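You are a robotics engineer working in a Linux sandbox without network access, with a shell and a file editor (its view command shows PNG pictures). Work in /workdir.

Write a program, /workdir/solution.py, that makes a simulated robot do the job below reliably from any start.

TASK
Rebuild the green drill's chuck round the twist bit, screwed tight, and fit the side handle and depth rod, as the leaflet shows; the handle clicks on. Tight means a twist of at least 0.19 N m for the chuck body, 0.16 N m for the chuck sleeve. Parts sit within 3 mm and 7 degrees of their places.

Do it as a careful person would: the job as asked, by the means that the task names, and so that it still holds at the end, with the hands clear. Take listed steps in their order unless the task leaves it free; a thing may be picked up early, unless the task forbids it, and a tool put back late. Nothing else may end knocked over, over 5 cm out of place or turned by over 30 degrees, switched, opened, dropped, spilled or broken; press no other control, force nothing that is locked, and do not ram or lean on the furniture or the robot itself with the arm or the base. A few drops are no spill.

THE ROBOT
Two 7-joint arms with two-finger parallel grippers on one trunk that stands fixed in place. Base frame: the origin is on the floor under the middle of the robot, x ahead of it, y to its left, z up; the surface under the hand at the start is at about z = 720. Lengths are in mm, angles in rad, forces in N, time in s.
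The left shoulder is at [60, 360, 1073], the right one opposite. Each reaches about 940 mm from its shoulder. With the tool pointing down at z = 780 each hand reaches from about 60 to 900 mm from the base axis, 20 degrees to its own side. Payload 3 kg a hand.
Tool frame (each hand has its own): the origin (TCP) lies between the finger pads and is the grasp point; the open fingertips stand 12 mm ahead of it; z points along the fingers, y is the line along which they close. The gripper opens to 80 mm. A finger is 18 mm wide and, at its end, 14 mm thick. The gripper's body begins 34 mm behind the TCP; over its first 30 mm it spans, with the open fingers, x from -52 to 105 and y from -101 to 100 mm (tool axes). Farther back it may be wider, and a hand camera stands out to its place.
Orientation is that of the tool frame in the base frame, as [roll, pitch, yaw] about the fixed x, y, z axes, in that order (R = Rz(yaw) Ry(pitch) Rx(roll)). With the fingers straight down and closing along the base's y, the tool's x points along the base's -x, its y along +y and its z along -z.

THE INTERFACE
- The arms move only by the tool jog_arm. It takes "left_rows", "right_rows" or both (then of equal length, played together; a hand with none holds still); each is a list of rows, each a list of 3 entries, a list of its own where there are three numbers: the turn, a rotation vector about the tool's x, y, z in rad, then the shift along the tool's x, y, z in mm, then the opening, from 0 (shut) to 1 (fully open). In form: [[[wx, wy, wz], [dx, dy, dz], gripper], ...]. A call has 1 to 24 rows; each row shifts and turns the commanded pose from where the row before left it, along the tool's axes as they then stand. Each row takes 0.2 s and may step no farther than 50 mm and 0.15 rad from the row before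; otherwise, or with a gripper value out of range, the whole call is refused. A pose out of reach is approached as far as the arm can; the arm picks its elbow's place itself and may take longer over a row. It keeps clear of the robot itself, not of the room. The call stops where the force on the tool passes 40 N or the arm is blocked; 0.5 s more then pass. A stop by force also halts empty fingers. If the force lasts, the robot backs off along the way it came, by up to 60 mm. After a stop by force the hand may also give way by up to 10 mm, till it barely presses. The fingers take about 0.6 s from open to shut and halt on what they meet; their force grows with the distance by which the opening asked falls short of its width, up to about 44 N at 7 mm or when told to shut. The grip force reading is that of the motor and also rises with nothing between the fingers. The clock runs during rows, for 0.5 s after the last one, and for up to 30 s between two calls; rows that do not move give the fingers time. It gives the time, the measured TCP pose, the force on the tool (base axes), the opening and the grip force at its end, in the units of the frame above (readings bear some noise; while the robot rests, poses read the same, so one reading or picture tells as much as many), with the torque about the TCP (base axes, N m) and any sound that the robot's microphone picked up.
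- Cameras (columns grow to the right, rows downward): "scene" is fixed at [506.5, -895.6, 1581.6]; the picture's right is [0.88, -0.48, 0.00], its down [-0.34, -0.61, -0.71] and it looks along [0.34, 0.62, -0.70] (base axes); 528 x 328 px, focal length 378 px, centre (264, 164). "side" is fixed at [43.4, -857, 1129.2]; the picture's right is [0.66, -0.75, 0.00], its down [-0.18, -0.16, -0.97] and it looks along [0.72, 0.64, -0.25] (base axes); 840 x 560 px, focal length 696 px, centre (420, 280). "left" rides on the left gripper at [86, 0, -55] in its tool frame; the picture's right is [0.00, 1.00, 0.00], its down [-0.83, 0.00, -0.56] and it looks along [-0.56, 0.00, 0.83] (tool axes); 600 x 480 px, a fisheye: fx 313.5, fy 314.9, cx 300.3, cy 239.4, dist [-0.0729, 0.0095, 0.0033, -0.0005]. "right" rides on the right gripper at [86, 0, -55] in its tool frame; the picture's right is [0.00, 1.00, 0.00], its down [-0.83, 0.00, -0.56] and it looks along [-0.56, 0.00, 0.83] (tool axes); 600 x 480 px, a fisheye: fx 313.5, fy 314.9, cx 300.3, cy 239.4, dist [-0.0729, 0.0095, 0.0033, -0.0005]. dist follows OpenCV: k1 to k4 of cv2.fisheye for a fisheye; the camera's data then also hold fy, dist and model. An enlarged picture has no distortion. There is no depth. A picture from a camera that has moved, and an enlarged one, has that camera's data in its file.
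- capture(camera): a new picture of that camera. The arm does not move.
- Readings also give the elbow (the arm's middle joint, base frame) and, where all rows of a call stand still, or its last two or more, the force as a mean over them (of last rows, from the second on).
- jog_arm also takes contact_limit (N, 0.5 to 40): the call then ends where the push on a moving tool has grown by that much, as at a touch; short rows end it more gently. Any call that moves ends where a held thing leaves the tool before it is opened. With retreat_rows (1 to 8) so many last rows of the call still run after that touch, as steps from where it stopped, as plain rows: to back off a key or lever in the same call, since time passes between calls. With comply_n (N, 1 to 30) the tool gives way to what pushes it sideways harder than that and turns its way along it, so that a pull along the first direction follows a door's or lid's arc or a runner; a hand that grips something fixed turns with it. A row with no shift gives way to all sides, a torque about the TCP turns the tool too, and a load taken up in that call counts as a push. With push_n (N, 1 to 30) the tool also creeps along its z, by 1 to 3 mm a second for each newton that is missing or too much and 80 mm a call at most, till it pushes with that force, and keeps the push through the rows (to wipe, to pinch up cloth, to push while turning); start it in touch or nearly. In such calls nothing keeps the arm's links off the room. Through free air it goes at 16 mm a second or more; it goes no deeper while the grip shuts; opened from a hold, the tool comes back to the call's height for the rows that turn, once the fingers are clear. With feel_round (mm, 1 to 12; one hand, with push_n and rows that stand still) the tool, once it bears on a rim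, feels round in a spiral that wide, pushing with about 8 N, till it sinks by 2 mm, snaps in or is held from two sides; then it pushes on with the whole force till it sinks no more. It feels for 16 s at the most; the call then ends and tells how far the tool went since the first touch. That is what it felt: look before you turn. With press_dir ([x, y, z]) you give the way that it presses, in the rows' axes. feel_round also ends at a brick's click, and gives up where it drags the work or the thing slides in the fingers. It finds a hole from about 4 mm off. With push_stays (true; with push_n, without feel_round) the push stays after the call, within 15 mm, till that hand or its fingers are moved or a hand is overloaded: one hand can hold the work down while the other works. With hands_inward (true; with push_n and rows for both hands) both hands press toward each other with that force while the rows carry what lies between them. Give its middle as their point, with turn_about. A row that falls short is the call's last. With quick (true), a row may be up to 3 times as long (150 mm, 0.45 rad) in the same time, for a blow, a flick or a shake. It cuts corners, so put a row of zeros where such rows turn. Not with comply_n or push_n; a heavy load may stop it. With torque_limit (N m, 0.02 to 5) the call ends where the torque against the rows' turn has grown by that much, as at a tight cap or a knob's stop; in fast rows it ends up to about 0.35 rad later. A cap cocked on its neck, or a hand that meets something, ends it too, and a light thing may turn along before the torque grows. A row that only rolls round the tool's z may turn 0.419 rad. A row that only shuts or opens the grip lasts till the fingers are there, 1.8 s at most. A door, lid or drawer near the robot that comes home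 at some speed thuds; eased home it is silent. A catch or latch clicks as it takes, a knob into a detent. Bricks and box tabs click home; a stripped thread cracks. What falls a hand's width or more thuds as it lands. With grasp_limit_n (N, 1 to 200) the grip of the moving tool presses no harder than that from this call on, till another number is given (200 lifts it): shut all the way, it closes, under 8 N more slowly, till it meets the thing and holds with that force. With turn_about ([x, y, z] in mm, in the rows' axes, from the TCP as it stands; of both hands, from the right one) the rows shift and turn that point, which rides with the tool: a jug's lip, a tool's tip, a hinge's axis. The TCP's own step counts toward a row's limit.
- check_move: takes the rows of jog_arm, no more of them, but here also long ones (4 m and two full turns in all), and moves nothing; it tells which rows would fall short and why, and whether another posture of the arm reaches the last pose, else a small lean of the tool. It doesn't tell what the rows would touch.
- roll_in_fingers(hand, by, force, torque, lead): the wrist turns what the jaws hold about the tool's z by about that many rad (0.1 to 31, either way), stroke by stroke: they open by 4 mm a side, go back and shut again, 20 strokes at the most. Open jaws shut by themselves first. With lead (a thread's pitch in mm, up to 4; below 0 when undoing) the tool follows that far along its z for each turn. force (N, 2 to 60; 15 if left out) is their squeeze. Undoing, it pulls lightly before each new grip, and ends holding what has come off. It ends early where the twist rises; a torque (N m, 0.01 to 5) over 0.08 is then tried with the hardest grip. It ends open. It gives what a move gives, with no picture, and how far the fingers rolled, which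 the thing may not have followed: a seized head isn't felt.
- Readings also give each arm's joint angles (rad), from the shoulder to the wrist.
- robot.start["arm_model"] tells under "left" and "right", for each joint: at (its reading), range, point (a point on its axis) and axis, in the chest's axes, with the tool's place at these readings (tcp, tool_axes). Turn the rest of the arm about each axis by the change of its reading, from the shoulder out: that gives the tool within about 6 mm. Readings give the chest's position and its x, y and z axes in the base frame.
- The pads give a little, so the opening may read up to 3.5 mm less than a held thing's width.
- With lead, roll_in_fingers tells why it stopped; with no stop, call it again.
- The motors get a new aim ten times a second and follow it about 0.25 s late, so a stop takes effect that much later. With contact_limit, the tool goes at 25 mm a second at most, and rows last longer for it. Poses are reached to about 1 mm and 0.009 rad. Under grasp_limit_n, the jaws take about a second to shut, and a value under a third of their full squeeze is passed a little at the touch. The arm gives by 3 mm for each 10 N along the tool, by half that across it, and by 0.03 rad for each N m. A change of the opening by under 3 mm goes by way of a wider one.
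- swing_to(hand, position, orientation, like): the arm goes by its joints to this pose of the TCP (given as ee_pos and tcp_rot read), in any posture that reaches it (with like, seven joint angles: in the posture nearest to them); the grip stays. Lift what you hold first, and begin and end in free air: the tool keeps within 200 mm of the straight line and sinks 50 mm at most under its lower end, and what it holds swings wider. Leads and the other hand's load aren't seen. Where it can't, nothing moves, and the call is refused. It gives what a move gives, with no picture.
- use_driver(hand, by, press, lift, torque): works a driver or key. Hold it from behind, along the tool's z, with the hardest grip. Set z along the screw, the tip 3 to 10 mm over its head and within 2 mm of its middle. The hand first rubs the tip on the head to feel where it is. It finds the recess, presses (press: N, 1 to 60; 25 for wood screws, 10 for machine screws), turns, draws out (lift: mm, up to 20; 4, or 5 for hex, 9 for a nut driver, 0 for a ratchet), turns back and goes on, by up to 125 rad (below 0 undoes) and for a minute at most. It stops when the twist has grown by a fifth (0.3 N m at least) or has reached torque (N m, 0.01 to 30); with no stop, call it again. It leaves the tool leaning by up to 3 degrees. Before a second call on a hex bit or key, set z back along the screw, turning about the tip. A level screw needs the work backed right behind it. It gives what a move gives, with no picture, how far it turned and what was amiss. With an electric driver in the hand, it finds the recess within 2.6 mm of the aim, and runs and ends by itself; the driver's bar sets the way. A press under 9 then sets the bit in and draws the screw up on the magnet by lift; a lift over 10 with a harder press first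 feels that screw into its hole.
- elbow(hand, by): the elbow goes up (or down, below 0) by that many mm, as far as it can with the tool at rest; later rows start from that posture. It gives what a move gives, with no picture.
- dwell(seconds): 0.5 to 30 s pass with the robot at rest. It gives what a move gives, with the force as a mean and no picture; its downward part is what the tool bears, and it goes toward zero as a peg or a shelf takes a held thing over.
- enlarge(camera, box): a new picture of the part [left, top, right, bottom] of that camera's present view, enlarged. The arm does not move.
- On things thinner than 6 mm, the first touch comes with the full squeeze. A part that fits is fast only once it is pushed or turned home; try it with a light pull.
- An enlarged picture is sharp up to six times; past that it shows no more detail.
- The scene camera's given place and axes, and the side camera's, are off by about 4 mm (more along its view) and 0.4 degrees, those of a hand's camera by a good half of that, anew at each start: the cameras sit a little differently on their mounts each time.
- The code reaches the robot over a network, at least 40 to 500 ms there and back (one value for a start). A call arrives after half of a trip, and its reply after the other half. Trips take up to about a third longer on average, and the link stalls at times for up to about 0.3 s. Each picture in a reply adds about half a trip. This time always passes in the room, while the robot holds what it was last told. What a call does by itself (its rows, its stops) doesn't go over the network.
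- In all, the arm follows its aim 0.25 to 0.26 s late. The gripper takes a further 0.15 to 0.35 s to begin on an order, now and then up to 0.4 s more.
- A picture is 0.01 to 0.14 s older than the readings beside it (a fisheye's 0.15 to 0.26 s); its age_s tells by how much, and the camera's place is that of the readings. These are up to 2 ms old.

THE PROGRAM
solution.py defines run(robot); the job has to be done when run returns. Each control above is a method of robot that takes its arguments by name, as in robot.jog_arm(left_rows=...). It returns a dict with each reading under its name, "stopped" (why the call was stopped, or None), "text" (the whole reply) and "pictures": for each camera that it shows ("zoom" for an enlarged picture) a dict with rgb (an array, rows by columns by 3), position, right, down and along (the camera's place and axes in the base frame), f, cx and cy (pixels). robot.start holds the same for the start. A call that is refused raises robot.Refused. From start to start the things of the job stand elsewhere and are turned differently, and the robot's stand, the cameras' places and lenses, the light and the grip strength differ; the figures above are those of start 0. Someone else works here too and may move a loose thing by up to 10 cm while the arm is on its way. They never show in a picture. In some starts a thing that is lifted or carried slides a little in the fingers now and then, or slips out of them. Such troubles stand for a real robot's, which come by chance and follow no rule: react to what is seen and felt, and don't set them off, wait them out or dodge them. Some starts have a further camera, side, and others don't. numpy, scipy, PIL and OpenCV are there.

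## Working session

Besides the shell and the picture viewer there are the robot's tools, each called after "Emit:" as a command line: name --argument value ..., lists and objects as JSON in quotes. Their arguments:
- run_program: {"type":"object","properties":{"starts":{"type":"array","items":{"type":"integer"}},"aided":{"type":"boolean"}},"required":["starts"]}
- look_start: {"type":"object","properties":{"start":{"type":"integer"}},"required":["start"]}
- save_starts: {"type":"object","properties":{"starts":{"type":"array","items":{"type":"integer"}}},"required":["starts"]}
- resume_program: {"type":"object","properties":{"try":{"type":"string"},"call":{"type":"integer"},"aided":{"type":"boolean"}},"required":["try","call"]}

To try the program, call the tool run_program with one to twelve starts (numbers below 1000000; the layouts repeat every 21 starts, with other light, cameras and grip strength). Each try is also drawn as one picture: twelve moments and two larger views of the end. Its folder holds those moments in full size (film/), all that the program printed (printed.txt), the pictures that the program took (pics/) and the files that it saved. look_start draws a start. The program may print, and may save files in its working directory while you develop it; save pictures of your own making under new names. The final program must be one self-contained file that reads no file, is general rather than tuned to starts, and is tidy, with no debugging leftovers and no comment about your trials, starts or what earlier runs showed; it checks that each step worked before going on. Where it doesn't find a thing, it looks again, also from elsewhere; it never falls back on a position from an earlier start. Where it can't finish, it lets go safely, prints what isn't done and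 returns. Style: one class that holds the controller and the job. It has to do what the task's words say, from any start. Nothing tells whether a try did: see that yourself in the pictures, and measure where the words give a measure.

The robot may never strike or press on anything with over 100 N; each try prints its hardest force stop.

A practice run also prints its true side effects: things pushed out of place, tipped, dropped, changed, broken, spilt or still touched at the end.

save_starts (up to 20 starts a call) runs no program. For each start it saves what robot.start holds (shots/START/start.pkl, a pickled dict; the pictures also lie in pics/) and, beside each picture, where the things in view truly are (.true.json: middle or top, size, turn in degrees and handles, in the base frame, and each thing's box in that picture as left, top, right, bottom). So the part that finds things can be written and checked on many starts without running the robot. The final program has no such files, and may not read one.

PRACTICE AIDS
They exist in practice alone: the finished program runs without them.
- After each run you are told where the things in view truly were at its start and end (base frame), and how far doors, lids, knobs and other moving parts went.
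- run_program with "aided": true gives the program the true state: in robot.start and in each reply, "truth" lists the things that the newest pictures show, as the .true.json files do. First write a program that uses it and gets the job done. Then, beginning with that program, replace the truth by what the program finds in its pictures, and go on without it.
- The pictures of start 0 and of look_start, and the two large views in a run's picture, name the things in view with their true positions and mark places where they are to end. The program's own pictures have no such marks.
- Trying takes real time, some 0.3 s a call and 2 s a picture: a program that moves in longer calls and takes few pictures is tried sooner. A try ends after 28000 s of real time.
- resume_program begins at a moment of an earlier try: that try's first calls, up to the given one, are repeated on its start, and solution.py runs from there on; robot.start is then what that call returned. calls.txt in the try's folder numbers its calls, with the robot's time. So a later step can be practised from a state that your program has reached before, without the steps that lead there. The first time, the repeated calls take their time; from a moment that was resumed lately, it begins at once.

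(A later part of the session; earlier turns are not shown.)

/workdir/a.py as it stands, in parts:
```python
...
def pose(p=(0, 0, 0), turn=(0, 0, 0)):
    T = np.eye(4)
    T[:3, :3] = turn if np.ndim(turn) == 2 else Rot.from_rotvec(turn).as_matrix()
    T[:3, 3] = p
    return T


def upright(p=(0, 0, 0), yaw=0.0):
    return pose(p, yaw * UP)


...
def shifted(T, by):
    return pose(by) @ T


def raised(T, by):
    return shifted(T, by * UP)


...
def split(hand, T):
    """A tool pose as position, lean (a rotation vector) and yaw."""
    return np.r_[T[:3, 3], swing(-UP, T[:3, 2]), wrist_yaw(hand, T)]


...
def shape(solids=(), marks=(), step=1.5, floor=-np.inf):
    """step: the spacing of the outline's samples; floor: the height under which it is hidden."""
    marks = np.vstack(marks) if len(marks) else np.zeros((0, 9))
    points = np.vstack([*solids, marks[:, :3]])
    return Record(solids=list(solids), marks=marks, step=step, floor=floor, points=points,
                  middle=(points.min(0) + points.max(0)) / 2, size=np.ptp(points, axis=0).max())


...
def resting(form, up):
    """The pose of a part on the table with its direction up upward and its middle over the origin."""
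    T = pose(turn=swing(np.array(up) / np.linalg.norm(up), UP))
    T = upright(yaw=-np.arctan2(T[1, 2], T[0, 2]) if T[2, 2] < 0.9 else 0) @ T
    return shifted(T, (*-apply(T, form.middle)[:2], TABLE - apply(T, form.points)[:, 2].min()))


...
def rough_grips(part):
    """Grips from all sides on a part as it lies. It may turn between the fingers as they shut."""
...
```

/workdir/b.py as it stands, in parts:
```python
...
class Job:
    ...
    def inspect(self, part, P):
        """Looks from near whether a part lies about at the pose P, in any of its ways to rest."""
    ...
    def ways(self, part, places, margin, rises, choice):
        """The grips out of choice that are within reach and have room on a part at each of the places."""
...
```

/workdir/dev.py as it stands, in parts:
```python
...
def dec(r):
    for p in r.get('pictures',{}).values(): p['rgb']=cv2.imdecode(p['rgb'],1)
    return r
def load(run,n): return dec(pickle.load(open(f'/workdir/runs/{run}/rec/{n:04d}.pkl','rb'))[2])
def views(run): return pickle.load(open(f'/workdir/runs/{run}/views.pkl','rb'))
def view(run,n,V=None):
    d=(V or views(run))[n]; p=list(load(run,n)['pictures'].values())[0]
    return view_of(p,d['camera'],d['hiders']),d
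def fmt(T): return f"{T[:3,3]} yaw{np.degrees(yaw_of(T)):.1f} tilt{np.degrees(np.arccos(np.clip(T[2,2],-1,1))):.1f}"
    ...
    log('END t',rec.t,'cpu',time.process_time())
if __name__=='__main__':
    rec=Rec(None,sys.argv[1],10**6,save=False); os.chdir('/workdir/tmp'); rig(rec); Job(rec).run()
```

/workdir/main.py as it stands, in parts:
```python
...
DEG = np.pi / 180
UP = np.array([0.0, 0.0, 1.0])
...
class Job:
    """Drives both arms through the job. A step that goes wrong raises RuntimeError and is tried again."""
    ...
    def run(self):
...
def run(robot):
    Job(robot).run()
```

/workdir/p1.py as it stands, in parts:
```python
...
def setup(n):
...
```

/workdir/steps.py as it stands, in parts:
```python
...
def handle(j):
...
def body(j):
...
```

```bash
cd /workdir && awk '/^#3[0-9] /,/^TRUTH/' runs/019_start1/log.txt | head -14 | cut -c1-260; grep -n "plan" runs/019_start1/log.txt | head -12; awk '/^#17[0-9] /,/>>> 182/' runs/019_start1/log.txt | grep -v "fit.*inspect" | head -20 | cut -c1-260; grep "cpu" runs/019_start1/log.txt | awk '{for(i=1;i<=NF;i++) if($i ~ /^cpu[0-9]/){k=$3; if($1=="plan")k="plan"; s[k]+=substr($i,4); n[k]++}} END{for(k in s) print k,s[k],n[k]}'; tail -1 runs/019_start*/log.txt
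```

```text
#30 t=54.2 travel<park  right=16 p=[477.5 -378.6 1031.9] F=[0.2 0.0 -0.6] Mz=-0.02 w=80.1 cpu2.1 
#31 t=57.9 travel<take  left=13 p=[733.4 384.4 770.8] F=[-0.6 0.1 0.7] Mz=0.02 w=79.5  
  fit 34 take HANDLE [734.91 384.76 719.35] yaw16.2 tilt0.0 share=0.94 err[ 0.5  0.1 -0.7] true yaw16.0 tilt0 z[720.0, 750.0]
#35 t=60.4 settle<take  left=1 p=[734.3 384.6 766.8] F=[0.0 -0.1 0.3] Mz=-0.02 w=79.5  
#36 t=61.2 settle<take  left=1 p=[732.7 385.4 766.6] F=[-1.3 0.5 -0.5] Mz=0.01 w=79.5  
#37 t=61.9 settle<take  left=1 p=[733.9 384.5 768.1] F=[0.8 0.3 0.5] Mz=0.0 w=79.5  
#38 t=62.7 settle<take  left=1 p=[733.7 384.4 767.8] F=[0.0 0.8 -0.1] Mz=0.0 w=79.5  
#39 t=64.6 take<fetch  left=7 cl=5 p=[732.9 385.0 745.6] F=[0.5 1.4 0.5] Mz=-0.07 w=79.5  stopped in row 7: CONTACT
>>> 39 Trouble: the side handle does not come between the fingers
#40 t=65.4 grip<back_off  left=1 grasp_limit_n=200 p=[732.9 384.8 745.6] F=[-0.1 0.3 0.3] Mz=-0.02 w=79.5  
TRUTH side handle heard  last [691.47 372.11 734.3 ] [([691.0, 372.0, 735.0], 16.0, 0, [720.0, 750.0])]
22:  plan side handle left grip 4 at [735. 385. 736.   7. -24.   0.  16.] to [780. -28. 935. -25.  -0.   0. -90.] True 1.03 0.71 cpu1.4
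42:  plan side handle left grip 4 at [733. 384. 736.   7. -24.   0.  16.] to [780. -28. 935. -25.  -0.   0. -90.] True 1.18 0.76 cpu1.8
49:  plan chuck body right grip 0 at [ 728. -301.  747.    0.    0.    0.   10.] to [780. -30. 976.   0.   0.   0.  -0.] True 0.38 0.42 cpu2.6
76:  plan chuck body right grip 0 at [655. -37. 747.   0.   0.  -0. -19.] to [780. -30. 976.   0.   0.   0. -60.] True 0.45 0.47 cpu5.7
101:  plan chuck body right grip 0 at [701.  48. 747.  -0.   0.   0. -40.] to [780. -30. 976.   0.   0.   0. -40.] True 0.47 0.52 cpu5.6
120:  plan chuck jaw left grip 5 at [775. 276. 771. -15.  -0.   0. -90.] to [792. -27. 999.   4. -15.   0.  14.] True 0.68 1.17 cpu3.3
144:  plan chuck jaw left grip 14 at [ 776.  231.  769.    0.    0.    0. -180.] to [600.  -5. 745.   0.   0.   0.  -0.] False 0.75 1.73 cpu9.3
179:  plan chuck jaw left grip 16 at [642. 250. 734. -52.  -5.   0.  95.] to [600.   6. 741. -38.   0.   0. -90.] False 1.65 2.91 cpu8.3
218:  plan chuck jaw left grip 16 at [642. 251. 735. -52.  -5.   0.  95.] to [589.  -5. 741.  -0. -38.   0.   0.] False 1.68 2.93 cpu9.7
228:  plan chuck jaw left grip 12 at [775. 181. 769.   0. -12.   0.   0.] to [600.  -5. 745. -12.   0.   0. -90.] False 0.76 1.74 cpu7.7
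241:  plan chuck jaw right grip 8 at [594.  -6. 746.  -0.  -8.   0.  -0.] to [ 776.  -43. 1000.    8.   -2.    0.   74.] True 0.43 0.74 cpu2.6
567:  plan twist bit left grip 0 at [825. 232. 800. -30. -18.   0. -60.] to [ 777.  -30. 1042.   -4.  -35.    0.   -6.] True 0.41 0.36 cpu3.8
#170 t=347.8 travel<near_views  left=18 p=[640.2 242.1 793.4] F=[0.8 0.4 -0.1] Mz=-0.01 w=79.9  
FOUND chuck jaw [642.27 245.31 722.81] up [ 0.    1.   -0.01] axis [-0.09  1.   -0.01] [([788.0, -28.0, 983.0], 12.0, 0, [967.0, 999.0]), ([642.0, 244.0, 723.0], -173.0, 90, [720.0, 726.0]), ([775.0, 181.0, 761.0], -90.0, 0, [745.0, 777.0])] t25
  plan chuck jaw left grip 16 at [642. 250. 734. -52.  -5.   0.  95.] to [600.   6. 741. -38.   0.   0. -90.] False 1.65 2.91 cpu8.3
#173 t=384.3 travel<take  left=24 p=[640.9 246.4 802.7] F=[0.2 -0.8 0.5] Mz=0.02 w=31.8 cpu43.6 
#174 t=389.7 travel<take  left=24 p=[641.2 251.0 777.6] F=[0.0 -0.6 -0.3] Mz=0.03 w=31.8  
#175 t=390.4 travel<take  left=1 p=[640.2 250.7 766.9] F=[0.1 0.2 -0.2] Mz=-0.01 w=31.8  
  fit 177 take JAW [643.2  228.03 722.96] yaw-173.1 tilt90.4 share=0.71 err[ 0.3  0.  -0.2] true yaw-173.0 tilt90 z[720.0, 726.0]
#178 t=392.9 settle<take  left=2 p=[641.1 250.3 766.0] F=[-0.5 0.3 0.4] Mz=-0.01 w=31.8  
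#179 t=393.7 settle<take  left=1 p=[642.6 249.2 765.9] F=[-0.1 0.7 0.9] Mz=0.0 w=31.8  
#180 t=394.4 settle<take  left=1 p=[641.5 249.1 765.9] F=[1.0 0.3 0.4] Mz=0.01 w=31.8  
#181 t=396.2 take<fetch  left=6 cl=5 p=[641.9 248.1 739.4] F=[-0.1 -0.6 2.2] Mz=0.06 w=31.8  
#182 t=397.1 take<fetch  left=9 cl=2 p=[641.5 249.2 739.3] F=[-0.4 -0.4 -0.2] Mz=0.03 w=31.8  stopped in row 2: CONTACT
>>> 182 Trouble: the chuck jaw does not come between the fingers
travel<park 237.2 20
travel<near_views 241.3 19
travel<hover 5.6 3
travel<locate 73.2 5
plan 64.7 13
travel<take 161.4 7tail: option used in invalid context -- 1
```

```bash
cd /workdir && awk '/^DROP twist/,/GIVEUP fit_bit/' runs/019_start2/log.txt | cut -c1-230 | grep -v "travel<\|settle<"; echo; awk '/^DROP twist/,/GIVEUP fit_bit/' runs/019_start1/log.txt | grep "inspect" | grep fit | cut -c1-150 | head -20
```

```text
DROP twist bit [ 655.32 -128.5  1013.42] yaw-22.1 tilt0.2 last_leg True
>>> 323 Trouble: the twist bit slipped (induced)
#324 t=1179.7 grip<back_off  left=1 grasp_limit_n=200 p=[653.5 -127.8 1088.0] F=[0.2 -0.2 -0.1] Mz=0.0 w=22.1  
TRUTH twist bit heard thud last [ 655.48 -128.59 1059.92] [([677.0, -179.0, 723.0], 24.0, 90, [720.0, 726.0])]
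  fit 335 inspect BIT [ 721.69 -152.85  722.82] yaw-83.1 tilt90.0 share=0.51 err[44.6 72.7 -0.2] true yaw24.0 tilt90 z[720.0, 726.0]
  fit 335 inspect BIT [ 713.59 -156.62  723.03] yaw90.1 tilt90.2 share=0.54 err[36.4 68.9 -0.1] true yaw24.0 tilt90 z[720.0, 726.0]
  fit 335 inspect BIT [714.98 -66.35 722.76] yaw93.8 tilt89.9 share=0.49 err[36.8 66.2 -0.2] true yaw24.0 tilt90 z[720.0, 726.0]
  fit 335 inspect BIT [721.45 -61.56 722.88] yaw-82.9 tilt90.0 share=0.50 err[44.6 70.9 -0.1] true yaw24.0 tilt90 z[720.0, 726.0]
  fit 341 inspect BIT [ 685.79 -221.31  722.85] yaw91.8 tilt90.0 share=0.36 err[ 8.2  4.2 -0.2] true yaw24.0 tilt90 z[720.0, 726.0]
  fit 341 inspect BIT [ 695.81 -222.39  722.93] yaw118.2 tilt90.1 share=0.66 err[-0.3 -1.  -0.1] true yaw24.0 tilt90 z[720.0, 726.0]
  fit 341 inspect BIT [ 685.18 -147.11  722.78] yaw90.8 tilt90.0 share=0.38 err[  8.  -14.6  -0.2] true yaw24.0 tilt90 z[720.0, 726.0]
  fit 341 inspect BIT [ 658.59 -139.73  722.87] yaw122.6 tilt90.0 share=0.64 err[ 0.7 -3.1 -0.1] true yaw24.0 tilt90 z[720.0, 726.0]
FOUND twist bit [ 676.73 -179.98  722.86] up [ 1.  0. -0.] axis [-0.41  0.91 -0.  ] [([677.0, -179.0, 723.0], 24.0, 90, [720.0, 726.0])] t33
  plan twist bit right grip 11 at [ 665. -155.  733.    0.    0.    0.  -40.] to [615. 172. 733.   0.   0.   0. -34.] False 1.74 1.32 cpu7.1
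  fit 344 take BIT [ 696.67 -221.2   722.94] yaw118.9 tilt90.1 share=0.63 err[ 0.1 -0.  -0.1] true yaw24.0 tilt90 z[720.0, 726.0]
#346 t=1231.9 take<fetch  right=6 cl=5 p=[666.4 -153.7 736.5] F=[-0.3 -0.4 1.4] Mz=0.0 w=33.8  
#347 t=1234.2 take<fetch  right=8 cl=2 p=[665.0 -153.9 732.3] F=[-0.4 -0.4 -0.1] Mz=-0.02 w=33.6  stopped in row 8: CONTACT
#348 t=1235.7 grip<take  right=1 grasp_limit_n=200 p=[663.5 -154.6 732.4] F=[-5.6 -2.4 2.2] Mz=-0.33 w=4.6  
#349 t=1237.4 fetch<fit_bit  right=5 p=[665.7 -153.5 778.9] F=[0.9 0.2 0.1] Mz=-0.02 w=4.5  
#351 t=1243.2 set_down<fetch  right=8 cl=4 p=[616.3 173.7 737.7] F=[-0.4 0.1 0.0] Mz=0.06 w=4.5  
#352 t=1246.1 set_down<fetch  right=8 cl=2 p=[614.4 172.7 732.4] F=[-1.3 0.0 0.7] Mz=0.0 w=25.4  stopped in row 8: CONTACT
DROP twist bit [652.17 107.7  723.12] yaw68.5 tilt90.2 last_leg False
>>> 352 Trouble: the twist bit slipped (induced)
#353 t=1247.2 grip<back_off  right=1 grasp_limit_n=200 p=[614.5 172.7 732.5] F=[-0.3 0.1 0.4] Mz=-0.02 w=35.6  
#354 t=1248.5 back_off  right=3 cl=15 p=[614.2 172.9 747.1] F=[-0.4 -0.9 0.3] Mz=0.02 w=35.6  
TRUTH twist bit heard  last [628.98 148.   722.93] [([638.0, 157.0, 723.0], 56.0, 90, [719.0, 727.0])]
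  fit 365 inspect BIT [653.01  99.48 722.86] yaw90.2 tilt90.0 share=0.26 err[ 12.6 -11.1  -0.1] true yaw56.0 tilt90 z[719.0, 727.0]
  fit 365 inspect BIT [674.87 131.02 723.09] yaw144.7 tilt90.5 share=0.73 err[-1.1  0.9 -0.3] true yaw56.0 tilt90 z[719.0, 727.0]
  fit 365 inspect BIT [652.39 192.88 722.77] yaw89.8 tilt89.9 share=0.30 err[ 13.8 -10.6  -0.2] true yaw56.0 tilt90 z[719.0, 727.0]
  fit 365 inspect BIT [599.58 183.71 723.27] yaw-35.3 tilt90.2 share=0.76 err[-0.3  0.1  0.1] true yaw56.0 tilt90 z[719.0, 727.0]
FOUND twist bit [637.69 157.06 723.09] up [ 1. -0. -0.] axis [ 0.82 -0.57 -0.  ] [([638.0, 157.0, 723.0], 56.0, 90, [719.0, 727.0])] t22
  plan twist bit left grip 4 at [653. 147. 735.  17.  25.  -0. -35.] to [ 774. -119. 1032.  -53.  -28.    0.  -62.] True 1.66 0.77 cpu2.5
  fit 368 take BIT [598.36 180.97 723.24] yaw-34.7 tilt90.2 share=0.64 err[-1.2 -2.3  0.1] true yaw56.0 tilt90 z[719.0, 727.0]
#373 t=1288.3 take<fetch  left=6 cl=5 p=[651.6 144.8 739.4] F=[-0.2 0.1 -0.3] Mz=0.03 w=28.2  
#374 t=1290.8 take<fetch  left=8 cl=2 p=[652.9 144.1 735.2] F=[-0.1 -0.6 0.6] Mz=-0.01 w=28.2  stopped in row 8: CONTACT
#375 t=1292.3 grip<take  left=1 grasp_limit_n=200 p=[652.9 144.2 735.1] F=[0.1 0.1 -0.1] Mz=-0.04 w=4.6  
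#376 t=1294.0 fetch<fit_bit  left=5 p=[653.1 144.2 779.4] F=[0.9 -0.2 0.4] Mz=0.01 w=4.6  
  fit 380 side_views BODY [ 778.91 -129.77  945.2 ] yaw67.8 tilt0.0 share=0.63 err[-1.1  0.2 -4.3] true yaw68.0 tilt0 z[949.0, 982.0]
  fit 383 check_hold BIT [ 653.88 -126.56 1011.53] yaw117.6 tilt1.7 share=0.83 err[-0.9  1.1 -1. ] true yaw-46.0 tilt1 z[1012.0, 1105.0]
#390 t=1323.3 insert<fit_bit  left=20 cl=3 p=[774.8 -120.8 1053.8] F=[-1.1 0.4 1.2] Mz=0.01 w=4.6  stopped in row 10: CONTACT
#391 t=1324.8 press<insert  left=4 push_n=8 p=[774.4 -120.7 1053.6] F=[0.2 1.3 6.8] Mz=0.06 w=4.6  
#392 t=1341.7 press<insert  left=4 push_n=8 feel_round=3 p=[777.5 -120.3 1051.7] F=[-1.6 0.3 7.3] Mz=-0.01 w=4.6  the left tool went since the first touch: [3.1 0.4 -1.8]
#393 t=1358.7 press<insert  left=4 push_n=8 feel_round=3 p=[780.1 -120.6 1050.0] F=[-1.1 -1.4 7.8] Mz=-0.01 w=4.6  the left tool went since the first touch: [2.5 -0.2 -1.8]
#394 t=1375.5 press<insert  left=4 push_n=8 feel_round=3 p=[783.0 -120.3 1048.3] F=[-0.8 0.1 7.4] Mz=-0.05 w=4.6  the left tool went since the first touch: [2.7 0.1 -1.7]
>>> 394 Trouble: the twist bit does not go in
#395 t=1376.9 back_off  left=3 cl=15 p=[782.6 -121.2 1057.7] F=[-0.3 1.3 -0.4] Mz=0.01 w=4.6  
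#396 t=1378.3 back_off  left=3 cl=15 p=[782.6 -121.2 1072.7] F=[-0.4 -0.8 -0.1] Mz=0.01 w=4.6  
  fit 400 side_views BODY [ 779.33 -129.77  945.09] yaw67.8 tilt0.0 share=0.64 err[-0.7  0.2 -4.4] true yaw68.0 tilt0 z[949.0, 982.0]
  fit 403 check_hold BIT [ 655.15 -127.03 1015.34] yaw118.0 tilt0.8 share=0.76 err[-0.4  0.4 -5.2] true yaw-44.0 tilt1 z[1020.0, 1114.0]
#408 t=1402.5 insert<fit_bit  left=20 cl=3 p=[774.8 -119.6 1048.6] F=[-0.5 -1.3 1.1] Mz=0.0 w=4.6  stopped in row 13: CONTACT
#409 t=1404.0 press<insert  left=4 push_n=8 p=[774.5 -119.4 1048.4] F=[-0.2 -0.2 8.0] Mz=0.0 w=4.6  
#410 t=1420.8 press<insert  left=4 push_n=8 feel_round=3 p=[774.6 -121.9 1046.5] F=[2.3 1.1 7.3] Mz=-0.02 w=4.6  the left tool went since the first touch: [0.1 -2.3 -1.9]
#411 t=1437.7 press<insert  left=4 push_n=8 feel_round=3 p=[775.2 -124.5 1044.7] F=[1.3 0.6 6.6] Mz=0.02 w=4.6  the left tool went since the first touch: [0.5 -2.5 -1.8]
#412 t=1454.6 press<insert  left=4 push_n=8 feel_round=3 p=[775.7 -126.6 1042.9] F=[1.1 0.5 7.3] Mz=0.0 w=4.6  the left tool went since the first touch: [0.8 -2.4 -1.8]
>>> 412 Trouble: the twist bit does not go in
GIVEUP fit_bit the twist bit does not go in

  fit 366 inspect BIT [610.98 215.79 722.81] yaw-175.4 tilt90.0 share=0.53 err[ 1.   2.7 -0.2] true yaw96.0 tilt90 z[720.0, 726.0]
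  fit 366 inspect BIT [703.37 221.41 722.53] yaw0.9 tilt89.8 share=0.44 err[ 0.9  0.7 -0.3] true yaw96.0 tilt90 z[720.0, 726.0]
  fit 366 inspect BIT [701.47 228.79 723.23] yaw-172.4 tilt90.3 share=0.55 err[-0.6  2.2 -0.1] true yaw96.0 tilt90 z[720.0, 726.0]
  fit 366 inspect BIT [610.83 225.74 722.79] yaw-5.7 tilt90.0 share=0.43 err[ 1.2  2.3 -0.2] true yaw96.0 tilt90 z[720.0, 726.0]
  fit 374 inspect BIT [ 707.49 -115.62  722.11] yaw-87.9 tilt89.9 share=0.48 err[  51.4 -289.1   -0.8] true yaw96.0 tilt90 z[720.0, 726.0]
  fit 374 inspect BIT [ 708.59 -104.98  722.87] yaw90.8 tilt90.4 share=0.36 err[  51.8 -278.5   -0.4] true yaw96.0 tilt90 z[720.0, 726.0]
  fit 374 inspect BIT [708.7    6.39 723.8 ] yaw-91.2 tilt91.0 share=0.43 err[  51.9 -260.1   -0. ] true yaw96.0 tilt90 z[720.0, 726.0]
  fit 374 inspect BIT [707.21  -3.88 722.32] yaw-88.2 tilt90.1 share=0.51 err[  51.3 -270.4   -0.8] true yaw96.0 tilt90 z[720.0, 726.0]
  fit 384 inspect BIT [637.16 218.23 722.86] yaw102.4 tilt90.0 share=0.31 err[-9.8 43.8 -0.1] true yaw96.0 tilt90 z[720.0, 726.0]
  fit 384 inspect BIT [646.87 212.02 722.73] yaw-80.2 tilt89.9 share=0.28 err[-17.7  37.7  -0.2] true yaw96.0 tilt90 z[720.0, 726.0]
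  fit 384 inspect BIT [655.35 296.98 722.86] yaw72.0 tilt90.0 share=0.29 err[-15.7  33.   -0.1] true yaw96.0 tilt90 z[720.0, 726.0]
  fit 384 inspect BIT [624.79 306.9  722.93] yaw-73.1 tilt90.0 share=0.28 err[-18.8  42.1  -0.1] true yaw96.0 tilt90 z[720.0, 726.0]
  fit 393 inspect BIT [741.03  43.74 722.72] yaw2.8 tilt90.1 share=0.27 err[ 131.5 -176.1   -0.3] true yaw96.0 tilt90 z[720.0, 726.0]
  fit 393 inspect BIT [813.99  43.97 722.7 ] yaw13.3 tilt90.0 share=0.28 err[ 111.5 -176.1   -0.3] true yaw96.0 tilt90 z[720.0, 726.0]
  fit 393 inspect BIT [813.99  43.97 722.7 ] yaw13.3 tilt90.0 share=0.28 err[ 111.5 -176.1   -0.3] true yaw96.0 tilt90 z[720.0, 726.0]
  fit 393 inspect BIT [745.03  45.43 722.61] yaw175.1 tilt89.7 share=0.27 err[ 135.4 -178.3   -0.1] true yaw96.0 tilt90 z[720.0, 726.0]
  fit 404 inspect BIT [ 857.87 -210.87  722.87] yaw-81.9 tilt89.9 share=0.43 err[ 201.7 -384.4   -0.1] true yaw96.0 tilt90 z[720.0, 726.0]
  fit 404 inspect BIT [ 859.87 -181.9   722.86] yaw-89.3 tilt90.0 share=0.38 err[ 202.3 -355.4   -0.1] true yaw96.0 tilt90 z[720.0, 726.0]
  fit 404 inspect BIT [ 860.21 -110.81  722.8 ] yaw87.9 tilt89.9 share=0.39 err[ 202.6 -377.3   -0.2] true yaw96.0 tilt90 z[720.0, 726.0]
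  fit 404 inspect BIT [857.29 -88.18 723.02] yaw-71.6 tilt90.1 share=0.47 err[ 201.5 -354.7   -0. ] true yaw96.0 tilt90 z[720.0, 726.0]
```

```bash
cd /workdir && cat > p4.py <<'E'
from p1 import *
def lay(part,mid,up,axis):
    r=resting(part.form,np.array(up,float)); return shifted(upright(yaw=np.arctan2(axis[1],axis[0]))@r,(*mid[:2],0))
for n,mid,up,axis in ((7,(617.8,-15.7),(.99,-.01,.13),(.86,-.49)),(2,(638.4,9.6),(0,1,.01),(-.67,-.75)),(13,(684.2,-108.5),(0,1,0),(-.18,-.98))):
    j=setup(n); D=j.drill; B=upright(D[:3,3]+3.85*UP,n*17*DEG); j.handle.pose=D@pose((0,0,-22)); j.body.pose=B
    part=j.jaws[0]; part.pose=lay(part,mid,up,axis); part.depth=0
    for dz in (0,-.4):
        part.pose=raised(part.pose,dz)
        print(n,dz,len(j.ways(part,[part.pose],22,(0,32,45),part.grips)),len(j.ways(part,[part.pose],14,(0,32,45),rough_grips(part))))
E
python p4.py; python - <<'E'
import cProfile,pstats
from dev import *
V=views('019_start1'); ns=[n for n in V if 'near_views' in V[n]['stack']]; print(ns[:12])
vs=[view('019_start1',n,V)[0] for n in ns if 165<n<175]
j=Job(Record(start={})); j.near_views=lambda *a: vs; j.ground=lambda X:0.
part=j.jaws[0]
cProfile.run('j.inspect(part,pose((643,230,723))@part.rests[1]@pose((0,0,0))@np.eye(4) if 0 else shifted(part.rests[1],(642,244,0)))','/tmp/prof')
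pstats.Stats('/tmp/prof').sort_stats('cumtime').print_stats(14); print(fmt(part.pose))
E
```

```text
7 0 5 81
7 -0.4 0 0
2 0 13 88
2 -0.4 9 0
13 0 0 16
13 -0.4 0 0
[47, 48, 51, 52, 81, 84, 105, 108, 169, 172, 192, 195]
Tue Dec 22 00:24:26 2026    /tmp/prof

         936637 function calls in 20.759 seconds

   Ordered by: cumulative time
   List reduced from 154 to 14 due to restriction <14>

   ncalls  tottime  percall  cumtime  percall filename:lineno(function)
        1    0.000    0.000   20.759   20.759 {built-in method builtins.exec}
        1    0.000    0.000   20.759   20.759 <string>:1(<module>)
        1    0.001    0.001   20.759   20.759 /workdir/main.py:910(inspect)
       40    0.025    0.001   19.621    0.491 /workdir/main.py:389(search_level)
       40    5.138    0.128   19.566    0.489 /workdir/main.py:357(search)
      810    5.929    0.007    5.929    0.007 {built-in method numpy._core._multiarray_umath.c_einsum}
     5650    1.506    0.000    2.775    0.000 /workdir/main.py:280(project)
     1010    0.025    0.000    2.586    0.003 /workdir/main.py:289(seen_edges)
     1010    1.038    0.001    2.317    0.002 /workdir/main.py:237(edges)
    41300    1.854    0.000    1.854    0.000 {method 'reduce' of 'numpy.ufunc' objects}
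    18067    1.198    0.000    1.208    0.000 /workdir/main.py:42(apply)
       20    0.078    0.004    1.136    0.057 /workdir/main.py:324(fit)


[642.75 229.27 722.93] yaw-174.7 tilt90.4
```

```bash
cd /workdir && cat > v1.py <<'E'
import sys
from dev import *
def sheet(items,out,cols=4,w=480):
    ims=[]
    for run,n in items:
        p=list(load(run,n)['pictures'].values())[0]; im=p['rgb'][:,:,::-1].copy()
        s=w/max(im.shape[:2]); im=cv2.resize(im,None,fx=s,fy=s,interpolation=cv2.INTER_AREA); c=np.zeros((w,w,3),np.uint8); c[:im.shape[0],:im.shape[1]]=im
        cv2.putText(c,f'{run[4:]} {n}',(4,18),0,.6,(0,255,255),2); ims.append(c)
    while len(ims)%cols: ims.append(ims[0]*0)
    cv2.imwrite(out,np.vstack([np.hstack(ims[i:i+cols]) for i in range(0,len(ims),cols)]))
if __name__=='__main__':
    it=[]
    for a in sys.argv[2:]:
        r,ns=a.split(':'); it+=[(r,int(n)) for n in ns.split(',')]
    sheet(it,sys.argv[1])
E
python - <<'E'
from dev import *
for r in ('019_start1','019_start2','019_start0','019_start3','019_start7'):
    V=views(r); print(r,[(n,[s for s in V[n]['stack'] if s in('near_views','locate')][0][0]) for n in V if 'locate' in V[n]['stack']])
E
grep "inspect BIT" runs/019_start0/log.txt | awk '{print $2,$(NF-8)}' | tail -3; grep "inspect BIT" runs/019_start0/log.txt | tail -4 | cut -c1-100
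```

```text
019_start1 [(44, 'l'), (47, 'n'), (48, 'n'), (51, 'n'), (52, 'n'), (78, 'l'), (81, 'n'), (84, 'n'), (101, 'l'), (105, 'n'), (108, 'n'), (166, 'l'), (169, 'n'), (172, 'n'), (189, 'l'), (192, 'n'), (195, 'n'), (235, 'l'), (239, 'n'), (242, 'n'), (246, 'n'), (249, 'n'), (253, 'l'), (256, 'n'), (259, 'n'), (262, 'n'), (265, 'n'), (270, 'l'), (274, 'n'), (277, 'n'), (281, 'n'), (284, 'n'), (289, 'l'), (292, 'n'), (295, 'n'), (299, 'n'), (302, 'n'), (305, 'l'), (309, 'l'), (312, 'n'), (315, 'n'), (318, 'n'), (321, 'n'), (325, 'l'), (329, 'n'), (332, 'n'), (335, 'l'), (338, 'n'), (341, 'n'), (344, 'n'), (347, 'n'), (360, 'l'), (363, 'n'), (366, 'n'), (371, 'n'), (374, 'n'), (377, 'l'), (381, 'n'), (384, 'n'), (387, 'l'), (390, 'n'), (393, 'n'), (398, 'l'), (401, 'n'), (404, 'n'), (408, 'n'), (411, 'n'), (414, 'l'), (418, 'l'), (421, 'n'), (424, 'n'), (428, 'l'), (432, 'l'), (435, 'n'), (438, 'n')]
019_start2 [(38, 'l'), (41, 'n'), (42, 'n'), (45, 'n'), (46, 'n'), (136, 'l'), (139, 'n'), (142, 'n'), (161, 'l'), (164, 'n'), (167, 'n'), (171, 'n'), (175, 'n'), (180, 'l'), (183, 'n'), (186, 'n'), (191, 'l'), (195, 'n'), (199, 'n'), (203, 'l'), (206, 'n'), (210, 'n'), (213, 'n'), (216, 'n'), (219, 'l'), (223, 'l'), (227, 'n'), (230, 'n'), (233, 'l'), (236, 'n'), (240, 'n'), (244, 'l'), (248, 'n'), (251, 'n'), (266, 'l'), (269, 'n'), (272, 'n'), (275, 'n'), (278, 'n'), (283, 'l'), (287, 'n'), (290, 'n'), (310, 'l'), (313, 'n'), (316, 'n'), (329, 'l'), (332, 'n'), (335, 'n'), (338, 'n'), (341, 'n'), (359, 'l'), (362, 'n'), (365, 'n')]
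019_start0 [(70, 'l'), (73, 'n'), (76, 'n'), (91, 'l'), (94, 'n'), (98, 'n'), (154, 'l'), (157, 'n'), (160, 'n'), (175, 'l'), (178, 'n'), (181, 'n'), (184, 'n'), (187, 'n'), (190, 'l'), (193, 'n'), (196, 'n'), (201, 'l'), (205, 'n'), (208, 'n'), (211, 'n'), (214, 'n'), (218, 'l'), (221, 'n'), (224, 'n'), (227, 'l'), (231, 'l'), (235, 'l'), (238, 'n'), (241, 'n'), (244, 'n'), (247, 'n'), (296, 'l'), (299, 'n'), (302, 'n'), (318, 'l'), (321, 'n'), (324, 'n'), (348, 'l'), (351, 'n'), (354, 'n'), (424, 'l'), (428, 'n'), (431, 'n'), (465, 'l'), (468, 'n'), (471, 'n'), (542, 'l'), (545, 'n'), (548, 'n'), (552, 'n'), (556, 'n'), (560, 'l'), (564, 'n'), (567, 'n'), (570, 'n'), (574, 'n'), (577, 'l'), (580, 'n'), (583, 'n'), (587, 'l'), (590, 'n'), (594, 'n'), (599, 'n'), (603, 'l'), (607, 'n'), (610, 'n'), (615, 'n'), (618, 'n'), (632, 'l'), (635, 'n'), (638, 'n')]
019_start3 [(49, 'l'), (52, 'n'), (53, 'n'), (57, 'n'), (58, 'n'), (62, 'n'), (63, 'n'), (66, 'n'), (69, 'l'), (72, 'n'), (73, 'n'), (76, 'n'), (77, 'n'), (82, 'l'), (86, 'n'), (87, 'n'), (90, 'n'), (91, 'n'), (95, 'l'), (98, 'n'), (99, 'n'), (103, 'n'), (104, 'n'), (108, 'l'), (111, 'n'), (112, 'n'), (115, 'n'), (116, 'n'), (119, 'n'), (120, 'n'), (123, 'n'), (128, 'l'), (132, 'n'), (133, 'n'), (136, 'n'), (137, 'n'), (140, 'l'), (143, 'n'), (144, 'n'), (148, 'n'), (149, 'n'), (155, 'l'), (164, 'l'), (167, 'n'), (170, 'n'), (173, 'n'), (176, 'n'), (179, 'l'), (183, 'l'), (187, 'n'), (190, 'n'), (193, 'l'), (196, 'n'), (199, 'n'), (202, 'l'), (207, 'l'), (211, 'n'), (214, 'n'), (217, 'l'), (220, 'n'), (223, 'n'), (228, 'l'), (232, 'n'), (235, 'n'), (238, 'n'), (242, 'n')]
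019_start7 [(45, 'l'), (48, 'n'), (49, 'n'), (52, 'n'), (53, 'n'), (92, 'l'), (95, 'n'), (96, 'n'), (99, 'n'), (100, 'n'), (105, 'n'), (106, 'n'), (109, 'n'), (112, 'l'), (116, 'n'), (117, 'n'), (120, 'n'), (121, 'n'), (124, 'l'), (127, 'n'), (128, 'n'), (131, 'n'), (135, 'l'), (138, 'n'), (141, 'n'), (145, 'n'), (146, 'n'), (149, 'n'), (150, 'n'), (155, 'l'), (159, 'l'), (163, 'l'), (166, 'n'), (167, 'n'), (170, 'n'), (171, 'n'), (175, 'l'), (284, 'l'), (287, 'n'), (290, 'n'), (304, 'l'), (307, 'n'), (310, 'n'), (328, 'l'), (331, 'n'), (334, 'n'), (381, 'l'), (384, 'n'), (387, 'n'), (407, 'l'), (411, 'n'), (414, 'n'), (419, 'n'), (422, 'n'), (425, 'l'), (429, 'n'), (432, 'n'), (435, 'n'), (438, 'n'), (441, 'l'), (445, 'n'), (448, 'n'), (452, 'l'), (455, 'n'), (459, 'n'), (462, 'n'), (467, 'l'), (470, 'n'), (473, 'n'), (477, 'l'), (481, 'l'), (485, 'n'), (489, 'n'), (493, 'n'), (496, 'n'), (500, 'l'), (503, 'n'), (507, 'n')]
618 share=0.54
618 share=0.36
618 share=0.68
  fit 618 inspect BIT [ 721.08 -305.72  723.48] yaw87.1 tilt90.2 share=0.65 err[-103.8 -389.2  -48.7
  fit 618 inspect BIT [ 723.7  -322.47  722.97] yaw93.3 tilt90.0 share=0.54 err[-102.7 -406.   -49.1
  fit 618 inspect BIT [ 721.92 -216.83  723.2 ] yaw-91.9 tilt90.4 share=0.36 err[-104.6 -393.3  -49.
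  fit 618 inspect BIT [ 721.2  -225.9   723.24] yaw80.0 tilt89.9 share=0.68 err[-103.8 -402.4  -48.7
```

```bash
cd /workdir && python v1.py tmp/s.png 019_start1:360,363,366,169 019_start2:338,341,362,365 019_start0:175,615,618,178 019_start3:49,52,57,167
```

```text
(no output)
```

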